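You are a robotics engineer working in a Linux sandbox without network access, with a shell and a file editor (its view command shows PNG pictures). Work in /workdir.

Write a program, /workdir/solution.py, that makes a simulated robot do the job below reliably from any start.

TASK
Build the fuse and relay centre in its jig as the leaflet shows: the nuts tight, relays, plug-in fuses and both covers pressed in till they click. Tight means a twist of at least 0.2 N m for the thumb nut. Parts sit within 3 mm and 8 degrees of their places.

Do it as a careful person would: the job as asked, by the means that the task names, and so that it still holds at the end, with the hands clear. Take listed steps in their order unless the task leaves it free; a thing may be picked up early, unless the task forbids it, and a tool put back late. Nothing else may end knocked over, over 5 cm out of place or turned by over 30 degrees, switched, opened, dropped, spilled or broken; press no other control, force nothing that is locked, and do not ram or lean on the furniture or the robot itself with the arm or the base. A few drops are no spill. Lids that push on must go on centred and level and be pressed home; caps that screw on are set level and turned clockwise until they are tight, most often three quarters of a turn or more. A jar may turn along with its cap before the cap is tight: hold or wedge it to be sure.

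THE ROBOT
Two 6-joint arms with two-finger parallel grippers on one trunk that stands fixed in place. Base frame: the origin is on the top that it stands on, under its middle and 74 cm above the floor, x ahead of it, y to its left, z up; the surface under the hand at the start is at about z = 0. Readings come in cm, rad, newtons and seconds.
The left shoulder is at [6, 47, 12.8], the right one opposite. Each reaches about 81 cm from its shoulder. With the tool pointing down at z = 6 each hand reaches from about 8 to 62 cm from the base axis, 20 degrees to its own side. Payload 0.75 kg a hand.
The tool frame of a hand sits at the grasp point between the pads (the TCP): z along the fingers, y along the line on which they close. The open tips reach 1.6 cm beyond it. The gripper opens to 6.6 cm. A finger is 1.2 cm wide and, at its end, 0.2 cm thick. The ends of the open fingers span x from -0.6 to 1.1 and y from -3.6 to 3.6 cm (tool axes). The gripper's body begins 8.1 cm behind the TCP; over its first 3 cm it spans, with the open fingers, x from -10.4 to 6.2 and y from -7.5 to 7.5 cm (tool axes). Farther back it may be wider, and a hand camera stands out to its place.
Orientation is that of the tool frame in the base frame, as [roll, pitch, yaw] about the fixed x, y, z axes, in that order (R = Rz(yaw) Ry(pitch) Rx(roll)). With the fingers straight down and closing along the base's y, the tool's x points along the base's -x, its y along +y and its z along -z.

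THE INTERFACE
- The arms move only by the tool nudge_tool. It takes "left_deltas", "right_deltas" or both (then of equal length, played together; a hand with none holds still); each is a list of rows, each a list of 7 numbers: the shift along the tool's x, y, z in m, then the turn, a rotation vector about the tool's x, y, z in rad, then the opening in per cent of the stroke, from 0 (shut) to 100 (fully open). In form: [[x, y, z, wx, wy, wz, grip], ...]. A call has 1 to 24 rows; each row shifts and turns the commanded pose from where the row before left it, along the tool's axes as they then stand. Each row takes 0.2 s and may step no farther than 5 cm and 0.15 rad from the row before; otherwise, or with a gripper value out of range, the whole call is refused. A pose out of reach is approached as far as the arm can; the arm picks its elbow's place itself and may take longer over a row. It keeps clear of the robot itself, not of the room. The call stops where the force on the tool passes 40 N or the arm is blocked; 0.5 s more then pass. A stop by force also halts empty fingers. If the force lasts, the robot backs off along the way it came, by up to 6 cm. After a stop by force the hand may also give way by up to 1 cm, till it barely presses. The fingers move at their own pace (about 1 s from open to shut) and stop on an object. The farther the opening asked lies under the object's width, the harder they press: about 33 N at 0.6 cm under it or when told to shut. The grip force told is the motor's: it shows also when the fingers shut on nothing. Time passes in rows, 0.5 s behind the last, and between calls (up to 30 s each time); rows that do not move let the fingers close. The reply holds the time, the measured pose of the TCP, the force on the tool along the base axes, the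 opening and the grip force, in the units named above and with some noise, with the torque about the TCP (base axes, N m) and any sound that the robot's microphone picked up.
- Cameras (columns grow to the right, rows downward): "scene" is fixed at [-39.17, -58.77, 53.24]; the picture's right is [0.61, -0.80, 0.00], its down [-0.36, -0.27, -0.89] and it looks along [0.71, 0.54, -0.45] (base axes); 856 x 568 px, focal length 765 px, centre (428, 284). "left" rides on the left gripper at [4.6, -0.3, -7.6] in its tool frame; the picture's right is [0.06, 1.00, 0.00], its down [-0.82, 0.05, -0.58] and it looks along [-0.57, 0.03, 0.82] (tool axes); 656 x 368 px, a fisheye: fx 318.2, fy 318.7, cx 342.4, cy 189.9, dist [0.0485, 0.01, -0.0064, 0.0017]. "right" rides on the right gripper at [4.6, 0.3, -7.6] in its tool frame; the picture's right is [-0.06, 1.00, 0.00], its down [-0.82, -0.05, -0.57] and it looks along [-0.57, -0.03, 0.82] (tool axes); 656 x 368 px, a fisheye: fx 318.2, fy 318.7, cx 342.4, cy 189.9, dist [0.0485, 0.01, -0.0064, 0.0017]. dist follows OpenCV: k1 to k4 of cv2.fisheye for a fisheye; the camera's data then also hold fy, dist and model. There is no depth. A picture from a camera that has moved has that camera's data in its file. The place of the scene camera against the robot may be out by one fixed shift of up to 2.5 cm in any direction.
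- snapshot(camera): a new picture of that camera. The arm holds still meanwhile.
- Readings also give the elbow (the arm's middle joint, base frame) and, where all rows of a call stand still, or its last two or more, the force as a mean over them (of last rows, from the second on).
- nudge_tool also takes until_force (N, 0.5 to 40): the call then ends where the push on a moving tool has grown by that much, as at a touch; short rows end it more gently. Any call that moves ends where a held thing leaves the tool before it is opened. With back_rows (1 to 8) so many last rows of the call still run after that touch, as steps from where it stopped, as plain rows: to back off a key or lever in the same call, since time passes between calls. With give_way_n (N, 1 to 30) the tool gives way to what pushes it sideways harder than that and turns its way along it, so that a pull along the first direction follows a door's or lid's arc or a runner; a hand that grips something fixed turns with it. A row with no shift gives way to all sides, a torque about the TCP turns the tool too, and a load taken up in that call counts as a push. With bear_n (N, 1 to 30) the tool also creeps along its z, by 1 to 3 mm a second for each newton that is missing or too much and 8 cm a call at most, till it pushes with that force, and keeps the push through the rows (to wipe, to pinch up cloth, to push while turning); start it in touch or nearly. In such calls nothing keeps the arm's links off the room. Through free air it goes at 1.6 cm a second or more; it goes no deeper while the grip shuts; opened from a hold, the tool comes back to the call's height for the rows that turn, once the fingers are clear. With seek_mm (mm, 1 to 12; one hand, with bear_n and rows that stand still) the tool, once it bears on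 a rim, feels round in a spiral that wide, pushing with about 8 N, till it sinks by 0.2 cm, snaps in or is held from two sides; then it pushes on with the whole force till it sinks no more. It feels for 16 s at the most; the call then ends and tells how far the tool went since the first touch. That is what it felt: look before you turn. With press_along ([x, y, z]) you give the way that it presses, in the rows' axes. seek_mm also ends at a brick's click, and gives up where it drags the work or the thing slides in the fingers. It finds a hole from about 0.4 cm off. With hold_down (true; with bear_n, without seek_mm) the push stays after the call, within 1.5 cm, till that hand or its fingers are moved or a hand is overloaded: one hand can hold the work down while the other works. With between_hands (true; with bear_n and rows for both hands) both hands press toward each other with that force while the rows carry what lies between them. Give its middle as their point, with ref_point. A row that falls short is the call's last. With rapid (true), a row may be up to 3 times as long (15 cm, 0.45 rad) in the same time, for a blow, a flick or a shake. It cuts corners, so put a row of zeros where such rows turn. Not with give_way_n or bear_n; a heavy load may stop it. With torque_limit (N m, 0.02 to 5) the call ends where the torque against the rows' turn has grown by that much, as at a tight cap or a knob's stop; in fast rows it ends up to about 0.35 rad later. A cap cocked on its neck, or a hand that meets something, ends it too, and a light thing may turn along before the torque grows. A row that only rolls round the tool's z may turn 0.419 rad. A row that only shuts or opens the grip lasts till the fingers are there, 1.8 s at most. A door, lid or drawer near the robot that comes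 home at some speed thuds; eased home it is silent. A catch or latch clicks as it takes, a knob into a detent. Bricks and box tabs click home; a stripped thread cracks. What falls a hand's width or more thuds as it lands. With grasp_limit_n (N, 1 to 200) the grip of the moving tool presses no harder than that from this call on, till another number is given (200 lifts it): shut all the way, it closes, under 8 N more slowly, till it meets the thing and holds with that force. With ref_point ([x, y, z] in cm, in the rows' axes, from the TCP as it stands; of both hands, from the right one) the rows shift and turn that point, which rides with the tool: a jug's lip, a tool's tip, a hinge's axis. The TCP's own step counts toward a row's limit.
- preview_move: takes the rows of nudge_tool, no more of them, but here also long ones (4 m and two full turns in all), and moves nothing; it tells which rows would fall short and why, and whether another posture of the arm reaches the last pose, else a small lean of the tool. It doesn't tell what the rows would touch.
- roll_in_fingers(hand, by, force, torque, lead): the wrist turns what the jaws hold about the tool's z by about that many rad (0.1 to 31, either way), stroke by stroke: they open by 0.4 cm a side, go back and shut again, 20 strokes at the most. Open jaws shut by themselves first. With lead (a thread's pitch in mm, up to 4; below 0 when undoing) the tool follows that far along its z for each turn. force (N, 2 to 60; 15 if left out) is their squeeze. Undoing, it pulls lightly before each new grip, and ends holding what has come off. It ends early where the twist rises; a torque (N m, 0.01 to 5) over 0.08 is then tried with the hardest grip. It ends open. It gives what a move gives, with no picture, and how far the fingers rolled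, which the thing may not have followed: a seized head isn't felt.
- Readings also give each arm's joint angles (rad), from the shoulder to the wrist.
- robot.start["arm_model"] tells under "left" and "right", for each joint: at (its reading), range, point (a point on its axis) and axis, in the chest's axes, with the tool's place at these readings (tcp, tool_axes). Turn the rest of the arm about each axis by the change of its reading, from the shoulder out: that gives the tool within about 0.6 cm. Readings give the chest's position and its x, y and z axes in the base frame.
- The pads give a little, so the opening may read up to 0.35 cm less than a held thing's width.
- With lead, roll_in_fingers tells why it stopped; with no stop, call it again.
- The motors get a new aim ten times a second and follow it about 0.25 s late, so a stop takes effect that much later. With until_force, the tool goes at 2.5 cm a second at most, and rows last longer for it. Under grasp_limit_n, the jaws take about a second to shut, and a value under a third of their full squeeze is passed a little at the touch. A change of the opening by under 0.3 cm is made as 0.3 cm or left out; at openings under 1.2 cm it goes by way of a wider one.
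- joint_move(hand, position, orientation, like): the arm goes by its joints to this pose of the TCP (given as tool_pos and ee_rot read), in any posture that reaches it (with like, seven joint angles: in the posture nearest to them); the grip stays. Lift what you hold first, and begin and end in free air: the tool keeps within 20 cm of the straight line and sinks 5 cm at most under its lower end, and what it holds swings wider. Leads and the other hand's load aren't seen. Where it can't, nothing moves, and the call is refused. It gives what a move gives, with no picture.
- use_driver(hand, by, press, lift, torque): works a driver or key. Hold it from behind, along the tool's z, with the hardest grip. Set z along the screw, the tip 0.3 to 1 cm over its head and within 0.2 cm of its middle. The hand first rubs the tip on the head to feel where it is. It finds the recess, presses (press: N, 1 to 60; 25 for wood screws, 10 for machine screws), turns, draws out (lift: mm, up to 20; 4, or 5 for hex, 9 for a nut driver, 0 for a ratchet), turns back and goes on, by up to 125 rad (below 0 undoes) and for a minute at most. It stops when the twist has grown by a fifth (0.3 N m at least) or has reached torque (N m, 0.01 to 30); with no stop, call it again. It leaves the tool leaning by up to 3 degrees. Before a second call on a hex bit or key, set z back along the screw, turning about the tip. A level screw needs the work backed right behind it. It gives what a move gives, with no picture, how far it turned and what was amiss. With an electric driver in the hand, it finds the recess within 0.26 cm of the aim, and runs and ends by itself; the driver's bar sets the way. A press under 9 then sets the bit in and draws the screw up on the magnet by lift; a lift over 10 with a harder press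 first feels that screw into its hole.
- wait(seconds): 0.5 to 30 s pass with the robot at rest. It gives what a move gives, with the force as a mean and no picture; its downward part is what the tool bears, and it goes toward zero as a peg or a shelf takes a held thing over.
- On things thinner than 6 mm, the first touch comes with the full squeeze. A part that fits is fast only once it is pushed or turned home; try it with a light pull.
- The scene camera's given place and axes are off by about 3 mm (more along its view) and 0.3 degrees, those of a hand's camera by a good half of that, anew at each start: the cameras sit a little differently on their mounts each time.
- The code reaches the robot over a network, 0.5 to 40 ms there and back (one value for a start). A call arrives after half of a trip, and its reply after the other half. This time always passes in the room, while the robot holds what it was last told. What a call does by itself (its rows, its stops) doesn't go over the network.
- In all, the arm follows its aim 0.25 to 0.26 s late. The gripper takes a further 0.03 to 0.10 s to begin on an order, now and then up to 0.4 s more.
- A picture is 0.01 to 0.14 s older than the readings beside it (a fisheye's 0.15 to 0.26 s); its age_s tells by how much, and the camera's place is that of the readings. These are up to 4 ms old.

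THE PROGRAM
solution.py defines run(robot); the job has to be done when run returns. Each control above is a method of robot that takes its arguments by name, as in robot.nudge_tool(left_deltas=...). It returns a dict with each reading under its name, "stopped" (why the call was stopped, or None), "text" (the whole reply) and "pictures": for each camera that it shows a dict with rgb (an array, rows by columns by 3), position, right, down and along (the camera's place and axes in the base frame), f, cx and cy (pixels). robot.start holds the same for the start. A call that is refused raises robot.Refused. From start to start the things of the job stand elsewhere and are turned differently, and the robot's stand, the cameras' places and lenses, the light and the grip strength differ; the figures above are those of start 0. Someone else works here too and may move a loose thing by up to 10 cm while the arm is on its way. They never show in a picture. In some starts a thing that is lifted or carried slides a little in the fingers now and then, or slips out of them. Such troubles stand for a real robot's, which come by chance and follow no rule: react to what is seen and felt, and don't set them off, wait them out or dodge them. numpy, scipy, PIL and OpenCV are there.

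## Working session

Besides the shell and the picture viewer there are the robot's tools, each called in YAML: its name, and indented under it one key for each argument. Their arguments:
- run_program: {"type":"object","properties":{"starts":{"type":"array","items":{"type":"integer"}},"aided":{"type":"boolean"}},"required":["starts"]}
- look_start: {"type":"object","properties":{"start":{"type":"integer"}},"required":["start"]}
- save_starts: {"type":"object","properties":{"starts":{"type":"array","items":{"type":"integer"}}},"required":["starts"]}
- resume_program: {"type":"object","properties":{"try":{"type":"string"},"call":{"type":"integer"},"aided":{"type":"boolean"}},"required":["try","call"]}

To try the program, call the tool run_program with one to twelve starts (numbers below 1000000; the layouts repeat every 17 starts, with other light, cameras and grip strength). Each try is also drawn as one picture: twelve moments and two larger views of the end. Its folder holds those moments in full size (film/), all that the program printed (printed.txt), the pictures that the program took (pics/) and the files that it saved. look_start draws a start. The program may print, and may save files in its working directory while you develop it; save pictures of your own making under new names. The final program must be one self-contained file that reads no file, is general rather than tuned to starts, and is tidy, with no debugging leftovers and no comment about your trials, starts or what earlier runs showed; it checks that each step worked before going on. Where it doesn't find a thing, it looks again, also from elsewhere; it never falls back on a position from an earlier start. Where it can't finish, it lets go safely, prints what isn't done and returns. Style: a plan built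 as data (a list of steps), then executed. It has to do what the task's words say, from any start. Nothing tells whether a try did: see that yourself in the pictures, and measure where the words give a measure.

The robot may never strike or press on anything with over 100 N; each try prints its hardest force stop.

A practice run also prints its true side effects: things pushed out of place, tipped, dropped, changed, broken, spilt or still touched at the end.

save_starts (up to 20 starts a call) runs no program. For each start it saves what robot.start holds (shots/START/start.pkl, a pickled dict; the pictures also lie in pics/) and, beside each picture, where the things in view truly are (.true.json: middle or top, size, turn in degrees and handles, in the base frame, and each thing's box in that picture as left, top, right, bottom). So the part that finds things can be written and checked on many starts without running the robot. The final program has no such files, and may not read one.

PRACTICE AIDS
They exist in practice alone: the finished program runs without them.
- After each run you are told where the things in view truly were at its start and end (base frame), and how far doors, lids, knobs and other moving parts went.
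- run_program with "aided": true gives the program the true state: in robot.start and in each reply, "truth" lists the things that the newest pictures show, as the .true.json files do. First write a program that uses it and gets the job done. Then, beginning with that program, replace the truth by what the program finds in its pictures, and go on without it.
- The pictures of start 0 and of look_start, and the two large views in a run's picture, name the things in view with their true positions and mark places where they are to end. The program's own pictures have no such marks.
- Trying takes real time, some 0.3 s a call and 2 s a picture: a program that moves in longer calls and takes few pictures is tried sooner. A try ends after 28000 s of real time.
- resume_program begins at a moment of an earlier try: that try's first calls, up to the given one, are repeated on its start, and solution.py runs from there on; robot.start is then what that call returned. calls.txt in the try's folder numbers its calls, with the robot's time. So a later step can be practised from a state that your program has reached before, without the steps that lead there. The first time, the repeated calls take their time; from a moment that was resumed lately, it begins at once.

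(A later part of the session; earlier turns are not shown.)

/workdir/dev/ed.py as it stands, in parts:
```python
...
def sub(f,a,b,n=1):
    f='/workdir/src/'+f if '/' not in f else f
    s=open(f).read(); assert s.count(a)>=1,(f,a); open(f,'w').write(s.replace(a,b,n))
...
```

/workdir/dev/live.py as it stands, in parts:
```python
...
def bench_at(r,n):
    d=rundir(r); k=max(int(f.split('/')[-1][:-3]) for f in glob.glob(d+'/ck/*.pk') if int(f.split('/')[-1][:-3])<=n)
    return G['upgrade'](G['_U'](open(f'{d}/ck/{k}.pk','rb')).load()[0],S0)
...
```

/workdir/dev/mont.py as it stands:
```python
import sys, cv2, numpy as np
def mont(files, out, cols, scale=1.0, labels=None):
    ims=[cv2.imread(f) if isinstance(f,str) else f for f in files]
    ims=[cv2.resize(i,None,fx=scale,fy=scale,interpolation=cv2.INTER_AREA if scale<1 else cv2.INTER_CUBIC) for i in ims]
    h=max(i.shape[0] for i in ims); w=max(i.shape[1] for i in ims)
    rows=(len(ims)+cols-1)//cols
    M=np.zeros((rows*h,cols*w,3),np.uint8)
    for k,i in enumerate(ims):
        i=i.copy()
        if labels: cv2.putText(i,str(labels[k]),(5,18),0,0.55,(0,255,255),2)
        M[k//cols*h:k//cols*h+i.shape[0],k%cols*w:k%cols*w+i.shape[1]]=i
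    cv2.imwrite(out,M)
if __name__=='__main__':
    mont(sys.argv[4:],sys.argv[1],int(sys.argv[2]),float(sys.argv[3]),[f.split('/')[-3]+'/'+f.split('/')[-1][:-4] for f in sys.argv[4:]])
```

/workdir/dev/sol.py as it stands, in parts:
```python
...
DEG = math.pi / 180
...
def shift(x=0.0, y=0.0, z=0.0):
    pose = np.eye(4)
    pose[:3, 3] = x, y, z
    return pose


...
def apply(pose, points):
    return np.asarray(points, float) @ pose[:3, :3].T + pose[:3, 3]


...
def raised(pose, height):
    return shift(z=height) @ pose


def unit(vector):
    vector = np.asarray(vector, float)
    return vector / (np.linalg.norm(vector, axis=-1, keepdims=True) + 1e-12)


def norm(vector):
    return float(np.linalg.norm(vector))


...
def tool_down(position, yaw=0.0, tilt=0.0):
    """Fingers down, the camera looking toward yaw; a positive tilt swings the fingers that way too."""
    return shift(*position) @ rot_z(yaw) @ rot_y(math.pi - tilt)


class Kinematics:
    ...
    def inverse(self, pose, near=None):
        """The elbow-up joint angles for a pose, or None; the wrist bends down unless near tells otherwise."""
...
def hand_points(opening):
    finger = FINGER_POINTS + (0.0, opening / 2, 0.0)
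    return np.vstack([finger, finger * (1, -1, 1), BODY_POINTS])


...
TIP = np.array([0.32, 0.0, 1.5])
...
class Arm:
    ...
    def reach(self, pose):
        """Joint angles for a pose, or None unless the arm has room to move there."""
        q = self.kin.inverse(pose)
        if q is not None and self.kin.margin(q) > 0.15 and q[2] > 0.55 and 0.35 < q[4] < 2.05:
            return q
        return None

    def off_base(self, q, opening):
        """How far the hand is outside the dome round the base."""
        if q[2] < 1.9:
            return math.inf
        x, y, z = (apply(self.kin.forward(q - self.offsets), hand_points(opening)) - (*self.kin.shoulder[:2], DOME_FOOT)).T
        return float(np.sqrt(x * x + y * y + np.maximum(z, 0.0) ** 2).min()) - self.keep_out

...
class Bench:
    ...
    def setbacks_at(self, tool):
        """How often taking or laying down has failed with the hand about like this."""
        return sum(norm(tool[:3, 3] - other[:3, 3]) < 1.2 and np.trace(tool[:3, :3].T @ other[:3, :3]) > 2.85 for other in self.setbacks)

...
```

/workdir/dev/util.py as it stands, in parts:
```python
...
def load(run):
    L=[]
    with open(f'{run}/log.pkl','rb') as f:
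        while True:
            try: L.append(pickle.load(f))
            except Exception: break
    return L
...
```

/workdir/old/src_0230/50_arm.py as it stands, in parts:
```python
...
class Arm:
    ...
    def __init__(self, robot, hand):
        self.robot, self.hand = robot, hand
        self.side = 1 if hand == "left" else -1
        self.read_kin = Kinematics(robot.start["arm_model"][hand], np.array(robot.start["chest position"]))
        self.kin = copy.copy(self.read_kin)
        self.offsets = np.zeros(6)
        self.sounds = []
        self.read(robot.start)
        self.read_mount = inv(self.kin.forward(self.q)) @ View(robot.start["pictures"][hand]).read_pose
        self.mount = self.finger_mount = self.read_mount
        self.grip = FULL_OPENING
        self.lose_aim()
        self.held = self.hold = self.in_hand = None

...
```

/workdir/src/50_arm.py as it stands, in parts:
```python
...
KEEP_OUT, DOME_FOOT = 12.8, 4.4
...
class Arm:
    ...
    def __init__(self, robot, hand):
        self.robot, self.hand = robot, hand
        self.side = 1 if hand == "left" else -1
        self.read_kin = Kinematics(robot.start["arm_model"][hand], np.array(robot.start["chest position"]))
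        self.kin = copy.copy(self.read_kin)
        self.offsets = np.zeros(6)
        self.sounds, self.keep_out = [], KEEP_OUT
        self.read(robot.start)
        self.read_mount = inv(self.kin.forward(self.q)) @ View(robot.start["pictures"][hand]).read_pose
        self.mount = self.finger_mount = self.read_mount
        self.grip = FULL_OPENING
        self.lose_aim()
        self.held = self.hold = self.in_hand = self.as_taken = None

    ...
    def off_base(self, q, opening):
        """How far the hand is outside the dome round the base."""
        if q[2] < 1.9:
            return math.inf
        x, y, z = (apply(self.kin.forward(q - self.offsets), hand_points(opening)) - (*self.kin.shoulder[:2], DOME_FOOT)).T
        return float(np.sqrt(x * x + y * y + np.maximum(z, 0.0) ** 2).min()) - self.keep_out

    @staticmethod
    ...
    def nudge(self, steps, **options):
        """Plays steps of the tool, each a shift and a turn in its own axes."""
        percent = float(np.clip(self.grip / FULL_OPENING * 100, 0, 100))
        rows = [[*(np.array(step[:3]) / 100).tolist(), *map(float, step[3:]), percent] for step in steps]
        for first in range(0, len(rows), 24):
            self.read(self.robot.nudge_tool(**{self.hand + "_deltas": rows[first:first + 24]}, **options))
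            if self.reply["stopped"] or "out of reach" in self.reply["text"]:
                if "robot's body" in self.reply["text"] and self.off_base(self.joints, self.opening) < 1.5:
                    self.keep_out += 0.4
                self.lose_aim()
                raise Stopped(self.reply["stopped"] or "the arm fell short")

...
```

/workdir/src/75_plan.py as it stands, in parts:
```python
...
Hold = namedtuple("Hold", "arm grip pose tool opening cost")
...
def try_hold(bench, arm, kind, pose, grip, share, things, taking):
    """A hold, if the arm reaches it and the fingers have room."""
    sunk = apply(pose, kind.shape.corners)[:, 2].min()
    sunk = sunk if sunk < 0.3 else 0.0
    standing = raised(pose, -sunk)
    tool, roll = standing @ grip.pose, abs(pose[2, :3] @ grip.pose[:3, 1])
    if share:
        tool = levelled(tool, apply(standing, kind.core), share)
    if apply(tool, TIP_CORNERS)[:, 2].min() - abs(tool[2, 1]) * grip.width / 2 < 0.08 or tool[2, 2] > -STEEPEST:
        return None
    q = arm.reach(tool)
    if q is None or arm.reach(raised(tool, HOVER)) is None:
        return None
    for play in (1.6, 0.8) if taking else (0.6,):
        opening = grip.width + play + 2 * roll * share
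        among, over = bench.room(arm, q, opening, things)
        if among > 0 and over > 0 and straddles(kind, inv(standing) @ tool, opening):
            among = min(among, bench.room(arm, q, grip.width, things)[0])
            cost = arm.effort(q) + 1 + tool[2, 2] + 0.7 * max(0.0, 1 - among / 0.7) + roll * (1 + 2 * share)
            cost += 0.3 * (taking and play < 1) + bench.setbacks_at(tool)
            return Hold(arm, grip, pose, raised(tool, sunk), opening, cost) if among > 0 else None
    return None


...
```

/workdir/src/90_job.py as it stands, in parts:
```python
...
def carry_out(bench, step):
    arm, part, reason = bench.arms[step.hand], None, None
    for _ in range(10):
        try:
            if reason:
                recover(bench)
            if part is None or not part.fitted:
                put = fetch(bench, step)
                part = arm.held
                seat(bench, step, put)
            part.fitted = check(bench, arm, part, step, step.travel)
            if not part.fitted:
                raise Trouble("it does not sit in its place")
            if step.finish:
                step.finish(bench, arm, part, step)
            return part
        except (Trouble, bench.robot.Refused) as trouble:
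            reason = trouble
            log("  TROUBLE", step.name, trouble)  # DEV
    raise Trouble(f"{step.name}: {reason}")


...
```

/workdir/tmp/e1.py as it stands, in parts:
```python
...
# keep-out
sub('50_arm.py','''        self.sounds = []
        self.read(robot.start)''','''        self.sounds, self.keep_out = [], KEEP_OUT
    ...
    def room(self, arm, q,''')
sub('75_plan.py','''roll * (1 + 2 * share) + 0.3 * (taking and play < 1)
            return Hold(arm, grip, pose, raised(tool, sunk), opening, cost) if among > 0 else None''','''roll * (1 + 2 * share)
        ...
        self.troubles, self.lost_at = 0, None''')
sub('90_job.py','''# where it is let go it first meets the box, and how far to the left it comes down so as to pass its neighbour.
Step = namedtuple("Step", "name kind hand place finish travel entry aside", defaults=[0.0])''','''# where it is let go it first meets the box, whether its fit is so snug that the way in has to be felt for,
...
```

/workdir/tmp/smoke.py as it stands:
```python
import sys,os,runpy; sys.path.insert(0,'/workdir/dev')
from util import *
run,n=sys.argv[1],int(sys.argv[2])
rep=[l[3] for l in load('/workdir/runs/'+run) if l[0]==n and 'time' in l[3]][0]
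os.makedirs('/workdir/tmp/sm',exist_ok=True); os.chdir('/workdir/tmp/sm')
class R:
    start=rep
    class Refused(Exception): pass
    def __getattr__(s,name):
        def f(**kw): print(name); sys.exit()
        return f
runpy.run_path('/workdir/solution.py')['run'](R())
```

```bash
cd /workdir; export OMP_NUM_THREADS=1 OPENBLAS_NUM_THREADS=1; cat > tmp/nb.py <<'E'
import sys,re; sys.path.insert(0,'dev')
from live import *
S,K=pickle.load(open('tmp/self.pkl','rb'))
rows=[]
for h,p,pose,q in S:
    if p is True or q is None: continue
    k=K[h]; tip=apply(pose,TIP); r=norm(tip[:2]-k.shoulder[:2]); out=unit((tip-k.shoulder)*(1,1,0))
    if tip[2]<4 and r<16: rows.append((r,tip[2],p is None,math.asin(-pose[:3,2]@out)/DEG,pose[:3,0]@out,*q))
rows=np.array(rows); print(rows[np.argsort(rows[:,0])][:25].round(2))
b=bench_at('034_start7',125); a=b.arms['right']; print(a.kin.limits.T)
for r in (12,13.3,15):
  for az in (35,67):
    p=np.array([*(a.kin.shoulder[:2]+r*np.array([math.cos(az*DEG),math.sin(az*DEG)])),0.3])
    print('r',r,'az',az)
    for tilt in (-45,-30,-15,0,15,30,45):
        s=''
        for yaw in range(0,360,30):
            t=tool_down(p,(az+yaw)*DEG,tilt*DEG)@shift(*-TIP); q=a.kin.inverse(t)
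            s+='   .   ' if q is None else ' %4.1f%s'%(a.off_base(q,3.5),'  ' if a.reach(t) is not None else 'x4' if q[4]>=2.05 else 'x ')
        print('%4d'%tilt,s)
E
python3 tmp/nb.py
```

```text
[[10.35  0.71  0.   42.73 -0.73 -1.2   0.13  2.47 -0.03  1.3  -0.03]
 [11.77  2.58  0.   21.09 -0.9   0.09 -0.25  2.59  0.05  1.18  0.11]
 [12.04  0.5   0.   27.57 -0.82 -0.67 -0.05  2.54 -0.1   1.15 -0.12]
 [12.04  2.39  0.   44.69 -0.6  -1.55  0.19  2.37  0.13  1.44  0.09]
 [12.23  0.28  0.   37.62  0.51  1.7   0.23  2.41 -0.22  1.36  3.01]
 [12.33  3.64  0.   38.91 -0.68  0.01  0.06  2.4   0.12  1.43  0.11]
 [12.36  3.59  0.   27.09  0.76 -1.28 -0.16  2.51 -0.14  1.31  2.95]
 [12.44  3.65  0.   43.38 -0.71 -0.31  0.09  2.37  0.05  1.45  0.04]
 [12.5  -0.31  0.    6.84 -0.99  0.7  -0.36  2.75  0.    0.87  0.  ]
 [12.71 -0.13  0.   35.79  0.61 -0.82  0.17  2.43 -0.19  1.29  3.  ]
 [12.75  2.83  0.   44.93 -0.57 -0.96  0.21  2.33  0.14  1.48  0.1 ]
 [12.75  3.54  0.   35.79 -0.42 -1.58  0.21  2.36  0.26  1.5   0.17]
 [12.8   2.5   0.   15.59 -0.93 -0.73 -0.3   2.61 -0.05  1.11 -0.14]
 [12.95  2.72  0.   18.   -0.89 -0.84 -0.26  2.58 -0.08  1.15 -0.18]
 [13.    3.04  0.   16.41 -0.85  0.83 -0.29  2.59 -0.1   1.15 -0.25]
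 [13.16  0.31  0.    9.19 -0.94  0.19 -0.32  2.7   0.05  0.93  0.2 ]
 [13.23  0.55  0.   23.51  0.71 -1.54 -0.07  2.55  0.18  1.15 -2.91]
 [13.28 -0.02  0.   22.75  0.82  0.38 -0.09  2.57 -0.12  1.09  2.96]
 [13.28  3.73  0.   -7.69 -0.99  0.92 -0.74  2.79 -0.    0.96  0.01]
 [13.31  1.87  0.   27.23  0.62 -1.61 -0.01  2.48  0.22  1.28 -2.91]
 [13.47  2.41  0.   25.8  -0.45 -1.39  0.08  2.44  0.29  1.34  0.24]
 [13.52  3.19  0.   17.73  0.87  0.88 -0.28  2.57  0.09  1.18 -2.92]
 [13.54  3.19  0.   19.79  0.78 -0.12 -0.23  2.55  0.15  1.22 -2.87]
 [13.59  0.71  0.    4.2  -0.95 -0.41 -0.4   2.73 -0.03  0.89 -0.26]
 [13.68  1.93  0.   19.59  0.59  1.17 -0.12  2.54  0.24  1.2  -2.81]]
[[-3.054 -1.815  0.035 -3.054 -1.833 -3.054]
 [ 3.054  1.222  3.107  3.054  2.199  3.054]]
r 12 az 35
 -45  -1.5   -2.4   -3.8   -5.4   -9.1   -12.1x  -10.8x  -11.1x  -8.8   -4.5   -2.0   -1.7  
 -30  -1.6   -2.5   -3.8   -5.7   -8.6   -10.1x  -10.3x  -8.9x  -8.7   -5.1   -3.1   -1.9  
 -15  -2.3   -2.6   -4.8   -5.7   -7.5   -7.7x  -8.2x  -7.7x  -7.7   -5.5   -4.4   -3.1  
   0  -5.1   -5.0   -5.7   -5.8   -6.2   -5.7   -5.4x  -5.2   -6.1   -5.8   -5.8   -5.1  
  15  -8.0x  -7.0   -6.6   -5.6   -4.6   -3.7   -2.2x  -3.0   -5.1   -5.7   -7.3   -7.1  
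  30  -10.7x  -7.8x  -8.1   -5.1   -3.3   -2.1x  -1.6x  -2.4x  -4.1   -5.7   -8.5   -8.9x 
  45  -12.1x  -9.5x  -8.8   -4.5   -2.3x  -1.7x  -1.5x  -2.4x  -3.8x  -5.5   -9.1   -10.5x 
r 12 az 67
 -45  -1.5   -2.4   -3.8   -5.4   -9.1   -12.1x  -10.8x  -11.1x  -8.8   -4.5   -2.0   -1.7  
 -30  -1.6   -2.5   -3.8   -5.7   -8.6   -10.1x  -10.3x  -8.9x  -8.7   -5.1   -3.1   -1.9  
 -15  -2.3   -2.6   -4.8   -5.7   -7.5   -7.7x  -8.2x  -7.7x  -7.7   -5.5   -4.4   -3.1  
   0  -5.1   -5.0   -5.7   -5.8   -6.2   -5.7   -5.4x  -5.2   -6.1   -5.8   -5.8   -5.1  
  15  -8.0x  -7.0   -6.6   -5.6   -4.6   -3.7   -2.2x  -3.0   -5.1   -5.7   -7.3   -7.1  
  30  -10.7x  -7.8x  -8.1   -5.1   -3.3   -2.1x  -1.6x  -2.4x  -4.1   -5.7   -8.5   -8.9x 
  45  -12.1x  -9.5x  -8.8   -4.5   -2.3x  -1.7x  -1.5x  -2.4x  -3.8x  -5.5   -9.1   -10.5x 
r 13.3 az 35
 -45  -0.2   -1.1   -2.5   -4.3   -8.7   -11.3x  -11.0x  -10.6x  -7.9   -3.6   -0.8   -0.4  
 -30  -0.3   -1.2   -2.5   -4.6   -8.0   -9.4x  -10.7x  -8.8x  -7.9   -4.2   -1.8   -0.7  
 -15  -1.3   -1.6   -3.6   -5.0   -7.0   -6.9   -8.7x  -7.6   -6.9   -4.6   -3.2   -1.9  
   0  -4.1   -4.0   -4.5   -5.0   -5.5   -4.5   -5.3x  -5.0   -5.2   -4.9   -4.9   -3.9  
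  15  -7.0   -6.0   -5.8   -4.7   -3.8   -2.5   -1.7x  -1.9   -3.9   -4.9   -6.6   -5.8  
  30  -9.5x  -6.9x  -7.2   -4.2   -2.1   -0.8x  -0.3x  -1.2x  -2.9   -4.6   -8.0   -7.7x 
  45  -11.9x  -8.8x  -7.9   -3.7   -1.0   -0.4x  -0.2x  -1.1x  -2.5   -4.3   -8.6   -9.7x 
r 13.3 az 67
 -45  -0.2   -1.1   -2.5   -4.3   -8.7   -11.3x  -11.0x  -10.6x  -7.9   -3.6   -0.8   -0.4  
 -30  -0.3   -1.2   -2.5   -4.6   -8.0   -9.4x  -10.7x  -8.8x  -7.9   -4.2   -1.8   -0.7  
 -15  -1.3   -1.6   -3.6   -5.0   -7.0   -6.9   -8.7x  -7.6   -6.9   -4.6   -3.2   -1.9  
   0  -4.1   -4.0   -4.5   -5.0   -5.5   -4.5   -5.3x  -5.0   -5.2   -4.9   -4.9   -3.9  
  15  -7.0   -6.0   -5.8   -4.7   -3.8   -2.5   -1.7x  -1.9   -3.9   -4.9   -6.6   -5.8  
  30  -9.5x  -6.9x  -7.2   -4.2   -2.1   -0.8x  -0.3x  -1.2x  -2.9   -4.6   -8.0   -7.7x 
  45  -11.9x  -8.8x  -7.9   -3.7   -1.0   -0.4x  -0.2x  -1.1x  -2.5   -4.3   -8.6   -9.7x 
r 15 az 35
 -45   1.5    0.5   -0.8   -2.9   -7.6   -10.6x  -11.7x  -9.5x  -6.7   -2.4    0.9    1.3  
 -30   1.4    0.5   -0.9   -3.5   -7.1   -8.4x  -11.6x  -8.4x  -6.6   -2.9   -0.2    1.0  
 -15   0.2   -0.1   -2.0   -3.8   -5.9   -5.7   -8.9x  -7.4   -5.6   -3.3   -1.8   -0.3  
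   0  -2.7   -2.6   -3.0   -3.7   -4.3   -3.2   -4.8x  -4.5   -4.1   -3.6   -3.6   -2.2  
  15  -5.5   -4.6   -4.5   -3.4   -2.5   -0.9   -0.9x  -1.1   -2.4   -3.7   -5.4   -4.2  
  30  -8.1x  -5.7x  -5.8   -2.9   -0.7    0.9x   1.4x   0.5x  -1.2   -3.5   -6.8   -6.5x 
  45  -10.7x  -7.7x  -6.6   -2.4    0.6    1.3x   1.5x   0.5x  -0.8   -3.0   -7.6   -8.9x 
r 15 az 67
 -45   1.5    0.5   -0.8   -2.9   -7.6   -10.6x  -11.7x  -9.5x  -6.7   -2.4    0.9    1.3  
 -30   1.4    0.5   -0.9   -3.5   -7.1   -8.4x  -11.6x  -8.4x  -6.6   -2.9   -0.2    1.0  
 -15   0.2   -0.1   -2.0   -3.8   -5.9   -5.7   -8.9x  -7.4   -5.6   -3.3   -1.8   -0.3  
   0  -2.7   -2.6   -3.0   -3.7   -4.3   -3.2   -4.8x  -4.5   -4.1   -3.6   -3.6   -2.2  
  15  -5.5   -4.6   -4.5   -3.4   -2.5   -0.9   -0.9x  -1.1   -2.4   -3.7   -5.4   -4.2  
  30  -8.1x  -5.7x  -5.8   -2.9   -0.7    0.9x   1.4x   0.5x  -1.2   -3.5   -6.8   -6.5x 
  45  -10.7x  -7.7x  -6.6   -2.4    0.6    1.3x   1.5x   0.5x  -0.8   -3.0   -7.6   -8.9x 
```

```bash
cd /workdir; export OMP_NUM_THREADS=1 OPENBLAS_NUM_THREADS=1; cat > tmp/pr4.py <<'E'
import sys,re; sys.path.insert(0,'dev')
from util import *; from sol import *
from scipy.optimize import least_squares
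np.set_printoptions(precision=2,suppress=True,linewidth=200)
S,K=pickle.load(open('tmp/self.pkl','rb'))
B=[(K[h],pose,q,h) for h,p,pose,q in S if p is False and q is not None]
P=np.array([shift(*-k.shoulder*(1,1,0))@pose for k,pose,q,h in B]); Q=np.array([b[2] for b in B]); sg=np.array([1 if b[3]=='left' else -1 for b in B])
for op in (6.6,3.3):
  HP=hand_points(op); HP=HP[HP[:,0]>-3.6]
  W=np.einsum('nij,pj->npi',P[:,:3,:3],HP)+P[:,None,:3,3]
  R=np.hypot(W[...,0],W[...,1]); Z=W[...,2]
  zs=[-2,2,5,8,11,14,18,24]
  def f(x,full=False):
      d=R-np.interp(Z,zs,x[:8])+np.interp(-HP[:,2],[-1.5,2,7.5,8.1,10.5],[x[8],x[9],0,x[10],x[10]])
      return d if full else d.min(1)
  r=least_squares(f,[12,12,12,11,9,7,5,0,0,0,0],loss='soft_l1',f_scale=.2)
  print(op,r.x,np.percentile(r.fun,[0,5,25,75,95,100]))
  d=f(r.x,True); i=d.argmin(1); w=W[np.arange(len(i)),i]; az=np.arctan2(w[:,1],w[:,0])/DEG
  for lo in range(-180,180,20):
      m=(az>=lo)&(az<lo+20)
      if m.sum()>3: print('  az',lo,m.sum(),np.percentile(r.fun[m],[10,50,90]),'left',(sg[m]>0).mean().round(1))
  for lo,hi in ((-2,0),(0,3),(3,7.6),(7.6,11),(11,30)):
      m=(-HP[i,2]>=lo)&(-HP[i,2]<hi)
      if m.sum()>3: print('  h',lo,m.sum(),np.percentile(r.fun[m],[10,50,90]),np.median(w[m,2]))
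E
python3 tmp/pr4.py
```

```text
6.6 [ 9.38  9.87 10.35 10.94  5.45  5.14  2.6   0.38 -1.05 -1.04 -0.23] [-3.44 -1.14 -0.43  0.37  1.27  6.73]
  az -120 27 [-0.36  0.18  0.94] left 1.0
  az -100 28 [-0.76 -0.21  0.69] left 1.0
  az -80 34 [-1.23 -0.73  0.16] left 1.0
  az -60 48 [-0.54 -0.07  0.54] left 1.0
  az -40 50 [-0.78  0.22  0.62] left 0.9
  az -20 55 [-0.84 -0.1   0.62] left 0.8
  az 0 46 [-0.82 -0.08  0.57] left 0.8
  az 20 46 [-0.28  0.37  0.92] left 0.7
  az 40 19 [-0.66  0.21  1.7 ] left 0.6
  az 60 11 [-1.21 -0.66  0.31] left 0.2
  az 80 5 [-0.56 -0.2   0.81] left 0.0
  az 100 7 [-0.77 -0.18  0.82] left 0.0
  h -2 113 [-0.86  0.01  0.6 ] 7.989617777293015
  h 0 98 [-0.79 -0.06  0.54] 7.898246143602536
  h 3 75 [-0.71  0.15  0.58] 7.748048221382849
  h 7.6 83 [-0.99 -0.09  2.07] 8.41048166531224
  h 11 11 [-1.04 -0.54  0.62] 21.31291752023148
3.3 [ 7.32 10.11 10.22 11.67  6.91  5.99  3.16  0.95 -1.1  -1.79  0.47] [-3.56 -1.3  -0.67  0.52  1.59  6.69]
  az -120 28 [-0.67  0.28  1.38] left 1.0
  az -100 31 [-0.84 -0.14  0.72] left 1.0
  az -80 34 [-1.28 -0.76  0.15] left 1.0
  az -60 38 [-0.83  0.12  0.78] left 1.0
  az -40 61 [-1.21  0.1   0.91] left 0.9
  az -20 48 [-1.27 -0.13  1.03] left 0.9
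  az 0 48 [-1.07 -0.07  1.05] left 0.8
  az 20 52 [-0.58  0.35  0.98] left 0.7
  az 40 16 [-1.42 -0.02  1.58] left 0.4
  az 60 8 [-1.08 -0.72 -0.01] left 0.0
  az 80 4 [-0.34  0.1   1.23] left 0.0
  az 100 9 [-0.74 -0.02  0.71] left 0.0
  h -2 89 [-0.96 -0.02  1.04] 8.105407231234448
  h 0 118 [-1.06 -0.06  0.59] 7.9540764788968925
  h 3 76 [-0.92  0.25  0.95] 7.90635452579787
  h 7.6 92 [-1.32 -0.03  1.89] 8.831679382179194
  h 11 5 [-1.04 -0.83  1.32] 8.472333731075054
```

```bash
cd /workdir; export OMP_NUM_THREADS=1 OPENBLAS_NUM_THREADS=1; cat > tmp/e2.py <<'E'
import sys; sys.path.insert(0,'dev')
from ed import *
sub('50_arm.py','''        """How far the hand is outside the dome round the base."""''','''        """How far the hand is outside the dome round the base. The robot lets some postures a little way in."""''')
sub('50_arm.py','''        return float(np.sqrt(x * x + y * y + np.maximum(z, 0.0) ** 2).min()) - self.keep_out
''','''        outside = float(np.sqrt(x * x + y * y + np.maximum(z, 0.0) ** 2).min()) - KEEP_OUT
        return max(outside, (outside + 1.8) / 4)
''')
sub('50_arm.py','''                if "robot's body" in self.reply["text"] and self.off_base(self.joints, self.opening) < 1.5:
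                    self.keep_out += 0.4
''','')
sub('50_arm.py','''        self.sounds, self.keep_out = [], KEEP_OUT
''','''        self.sounds = []
''')
sub('75_plan.py','''            return Hold(arm, grip, pose, raised(tool, sunk), opening, cost) if among > 0 else None
''','''            return Hold(arm, grip, pose, raised(tool, sunk), opening, cost) if among > 0 and bench.setbacks_at(tool) < 2 else None
''')
sub('90_job.py','for _ in range(10):','for _ in range(14):')
E
python3 tmp/e2.py; python3 dev/build.py exp/rec.py exp/dev.py; (python3 dev/tplan2.py 034_start7 034_start2 > tmp/p0.txt 2>&1 & python3 dev/tplan2.py 034_start8 034_start4 > tmp/p1.txt 2>&1; wait); cat tmp/p0.txt tmp/p1.txt
```

```text
2355 lines
034_start7 F F F lF F F F F F rF rF rF prF rF rF rF prF F F 8s
034_start2 F F F lF F lF F rF rF rF F rF F F p rF rF F F 9s
034_start8 F F F lF F F lF rF F rF F F rF rF rF F rF F F 5s
034_start4 pF F F F F lF lF rF rF rF rF rF rF F F rF rF F F 8s
```

```bash
cd /workdir; export OMP_NUM_THREADS=1 OPENBLAS_NUM_THREADS=1; python3 tmp/smoke.py 034_start1 949; mkdir -p old/src_036; cp src/* old/src_036/; df -h /workdir | tail -1; du -sh runs
```

```text
wait
END troubles 0 t=1317 calls=949 cpu=1 real=0
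/dev/vda        252G  3.1G   79G   4% /
1.6G	runs
```

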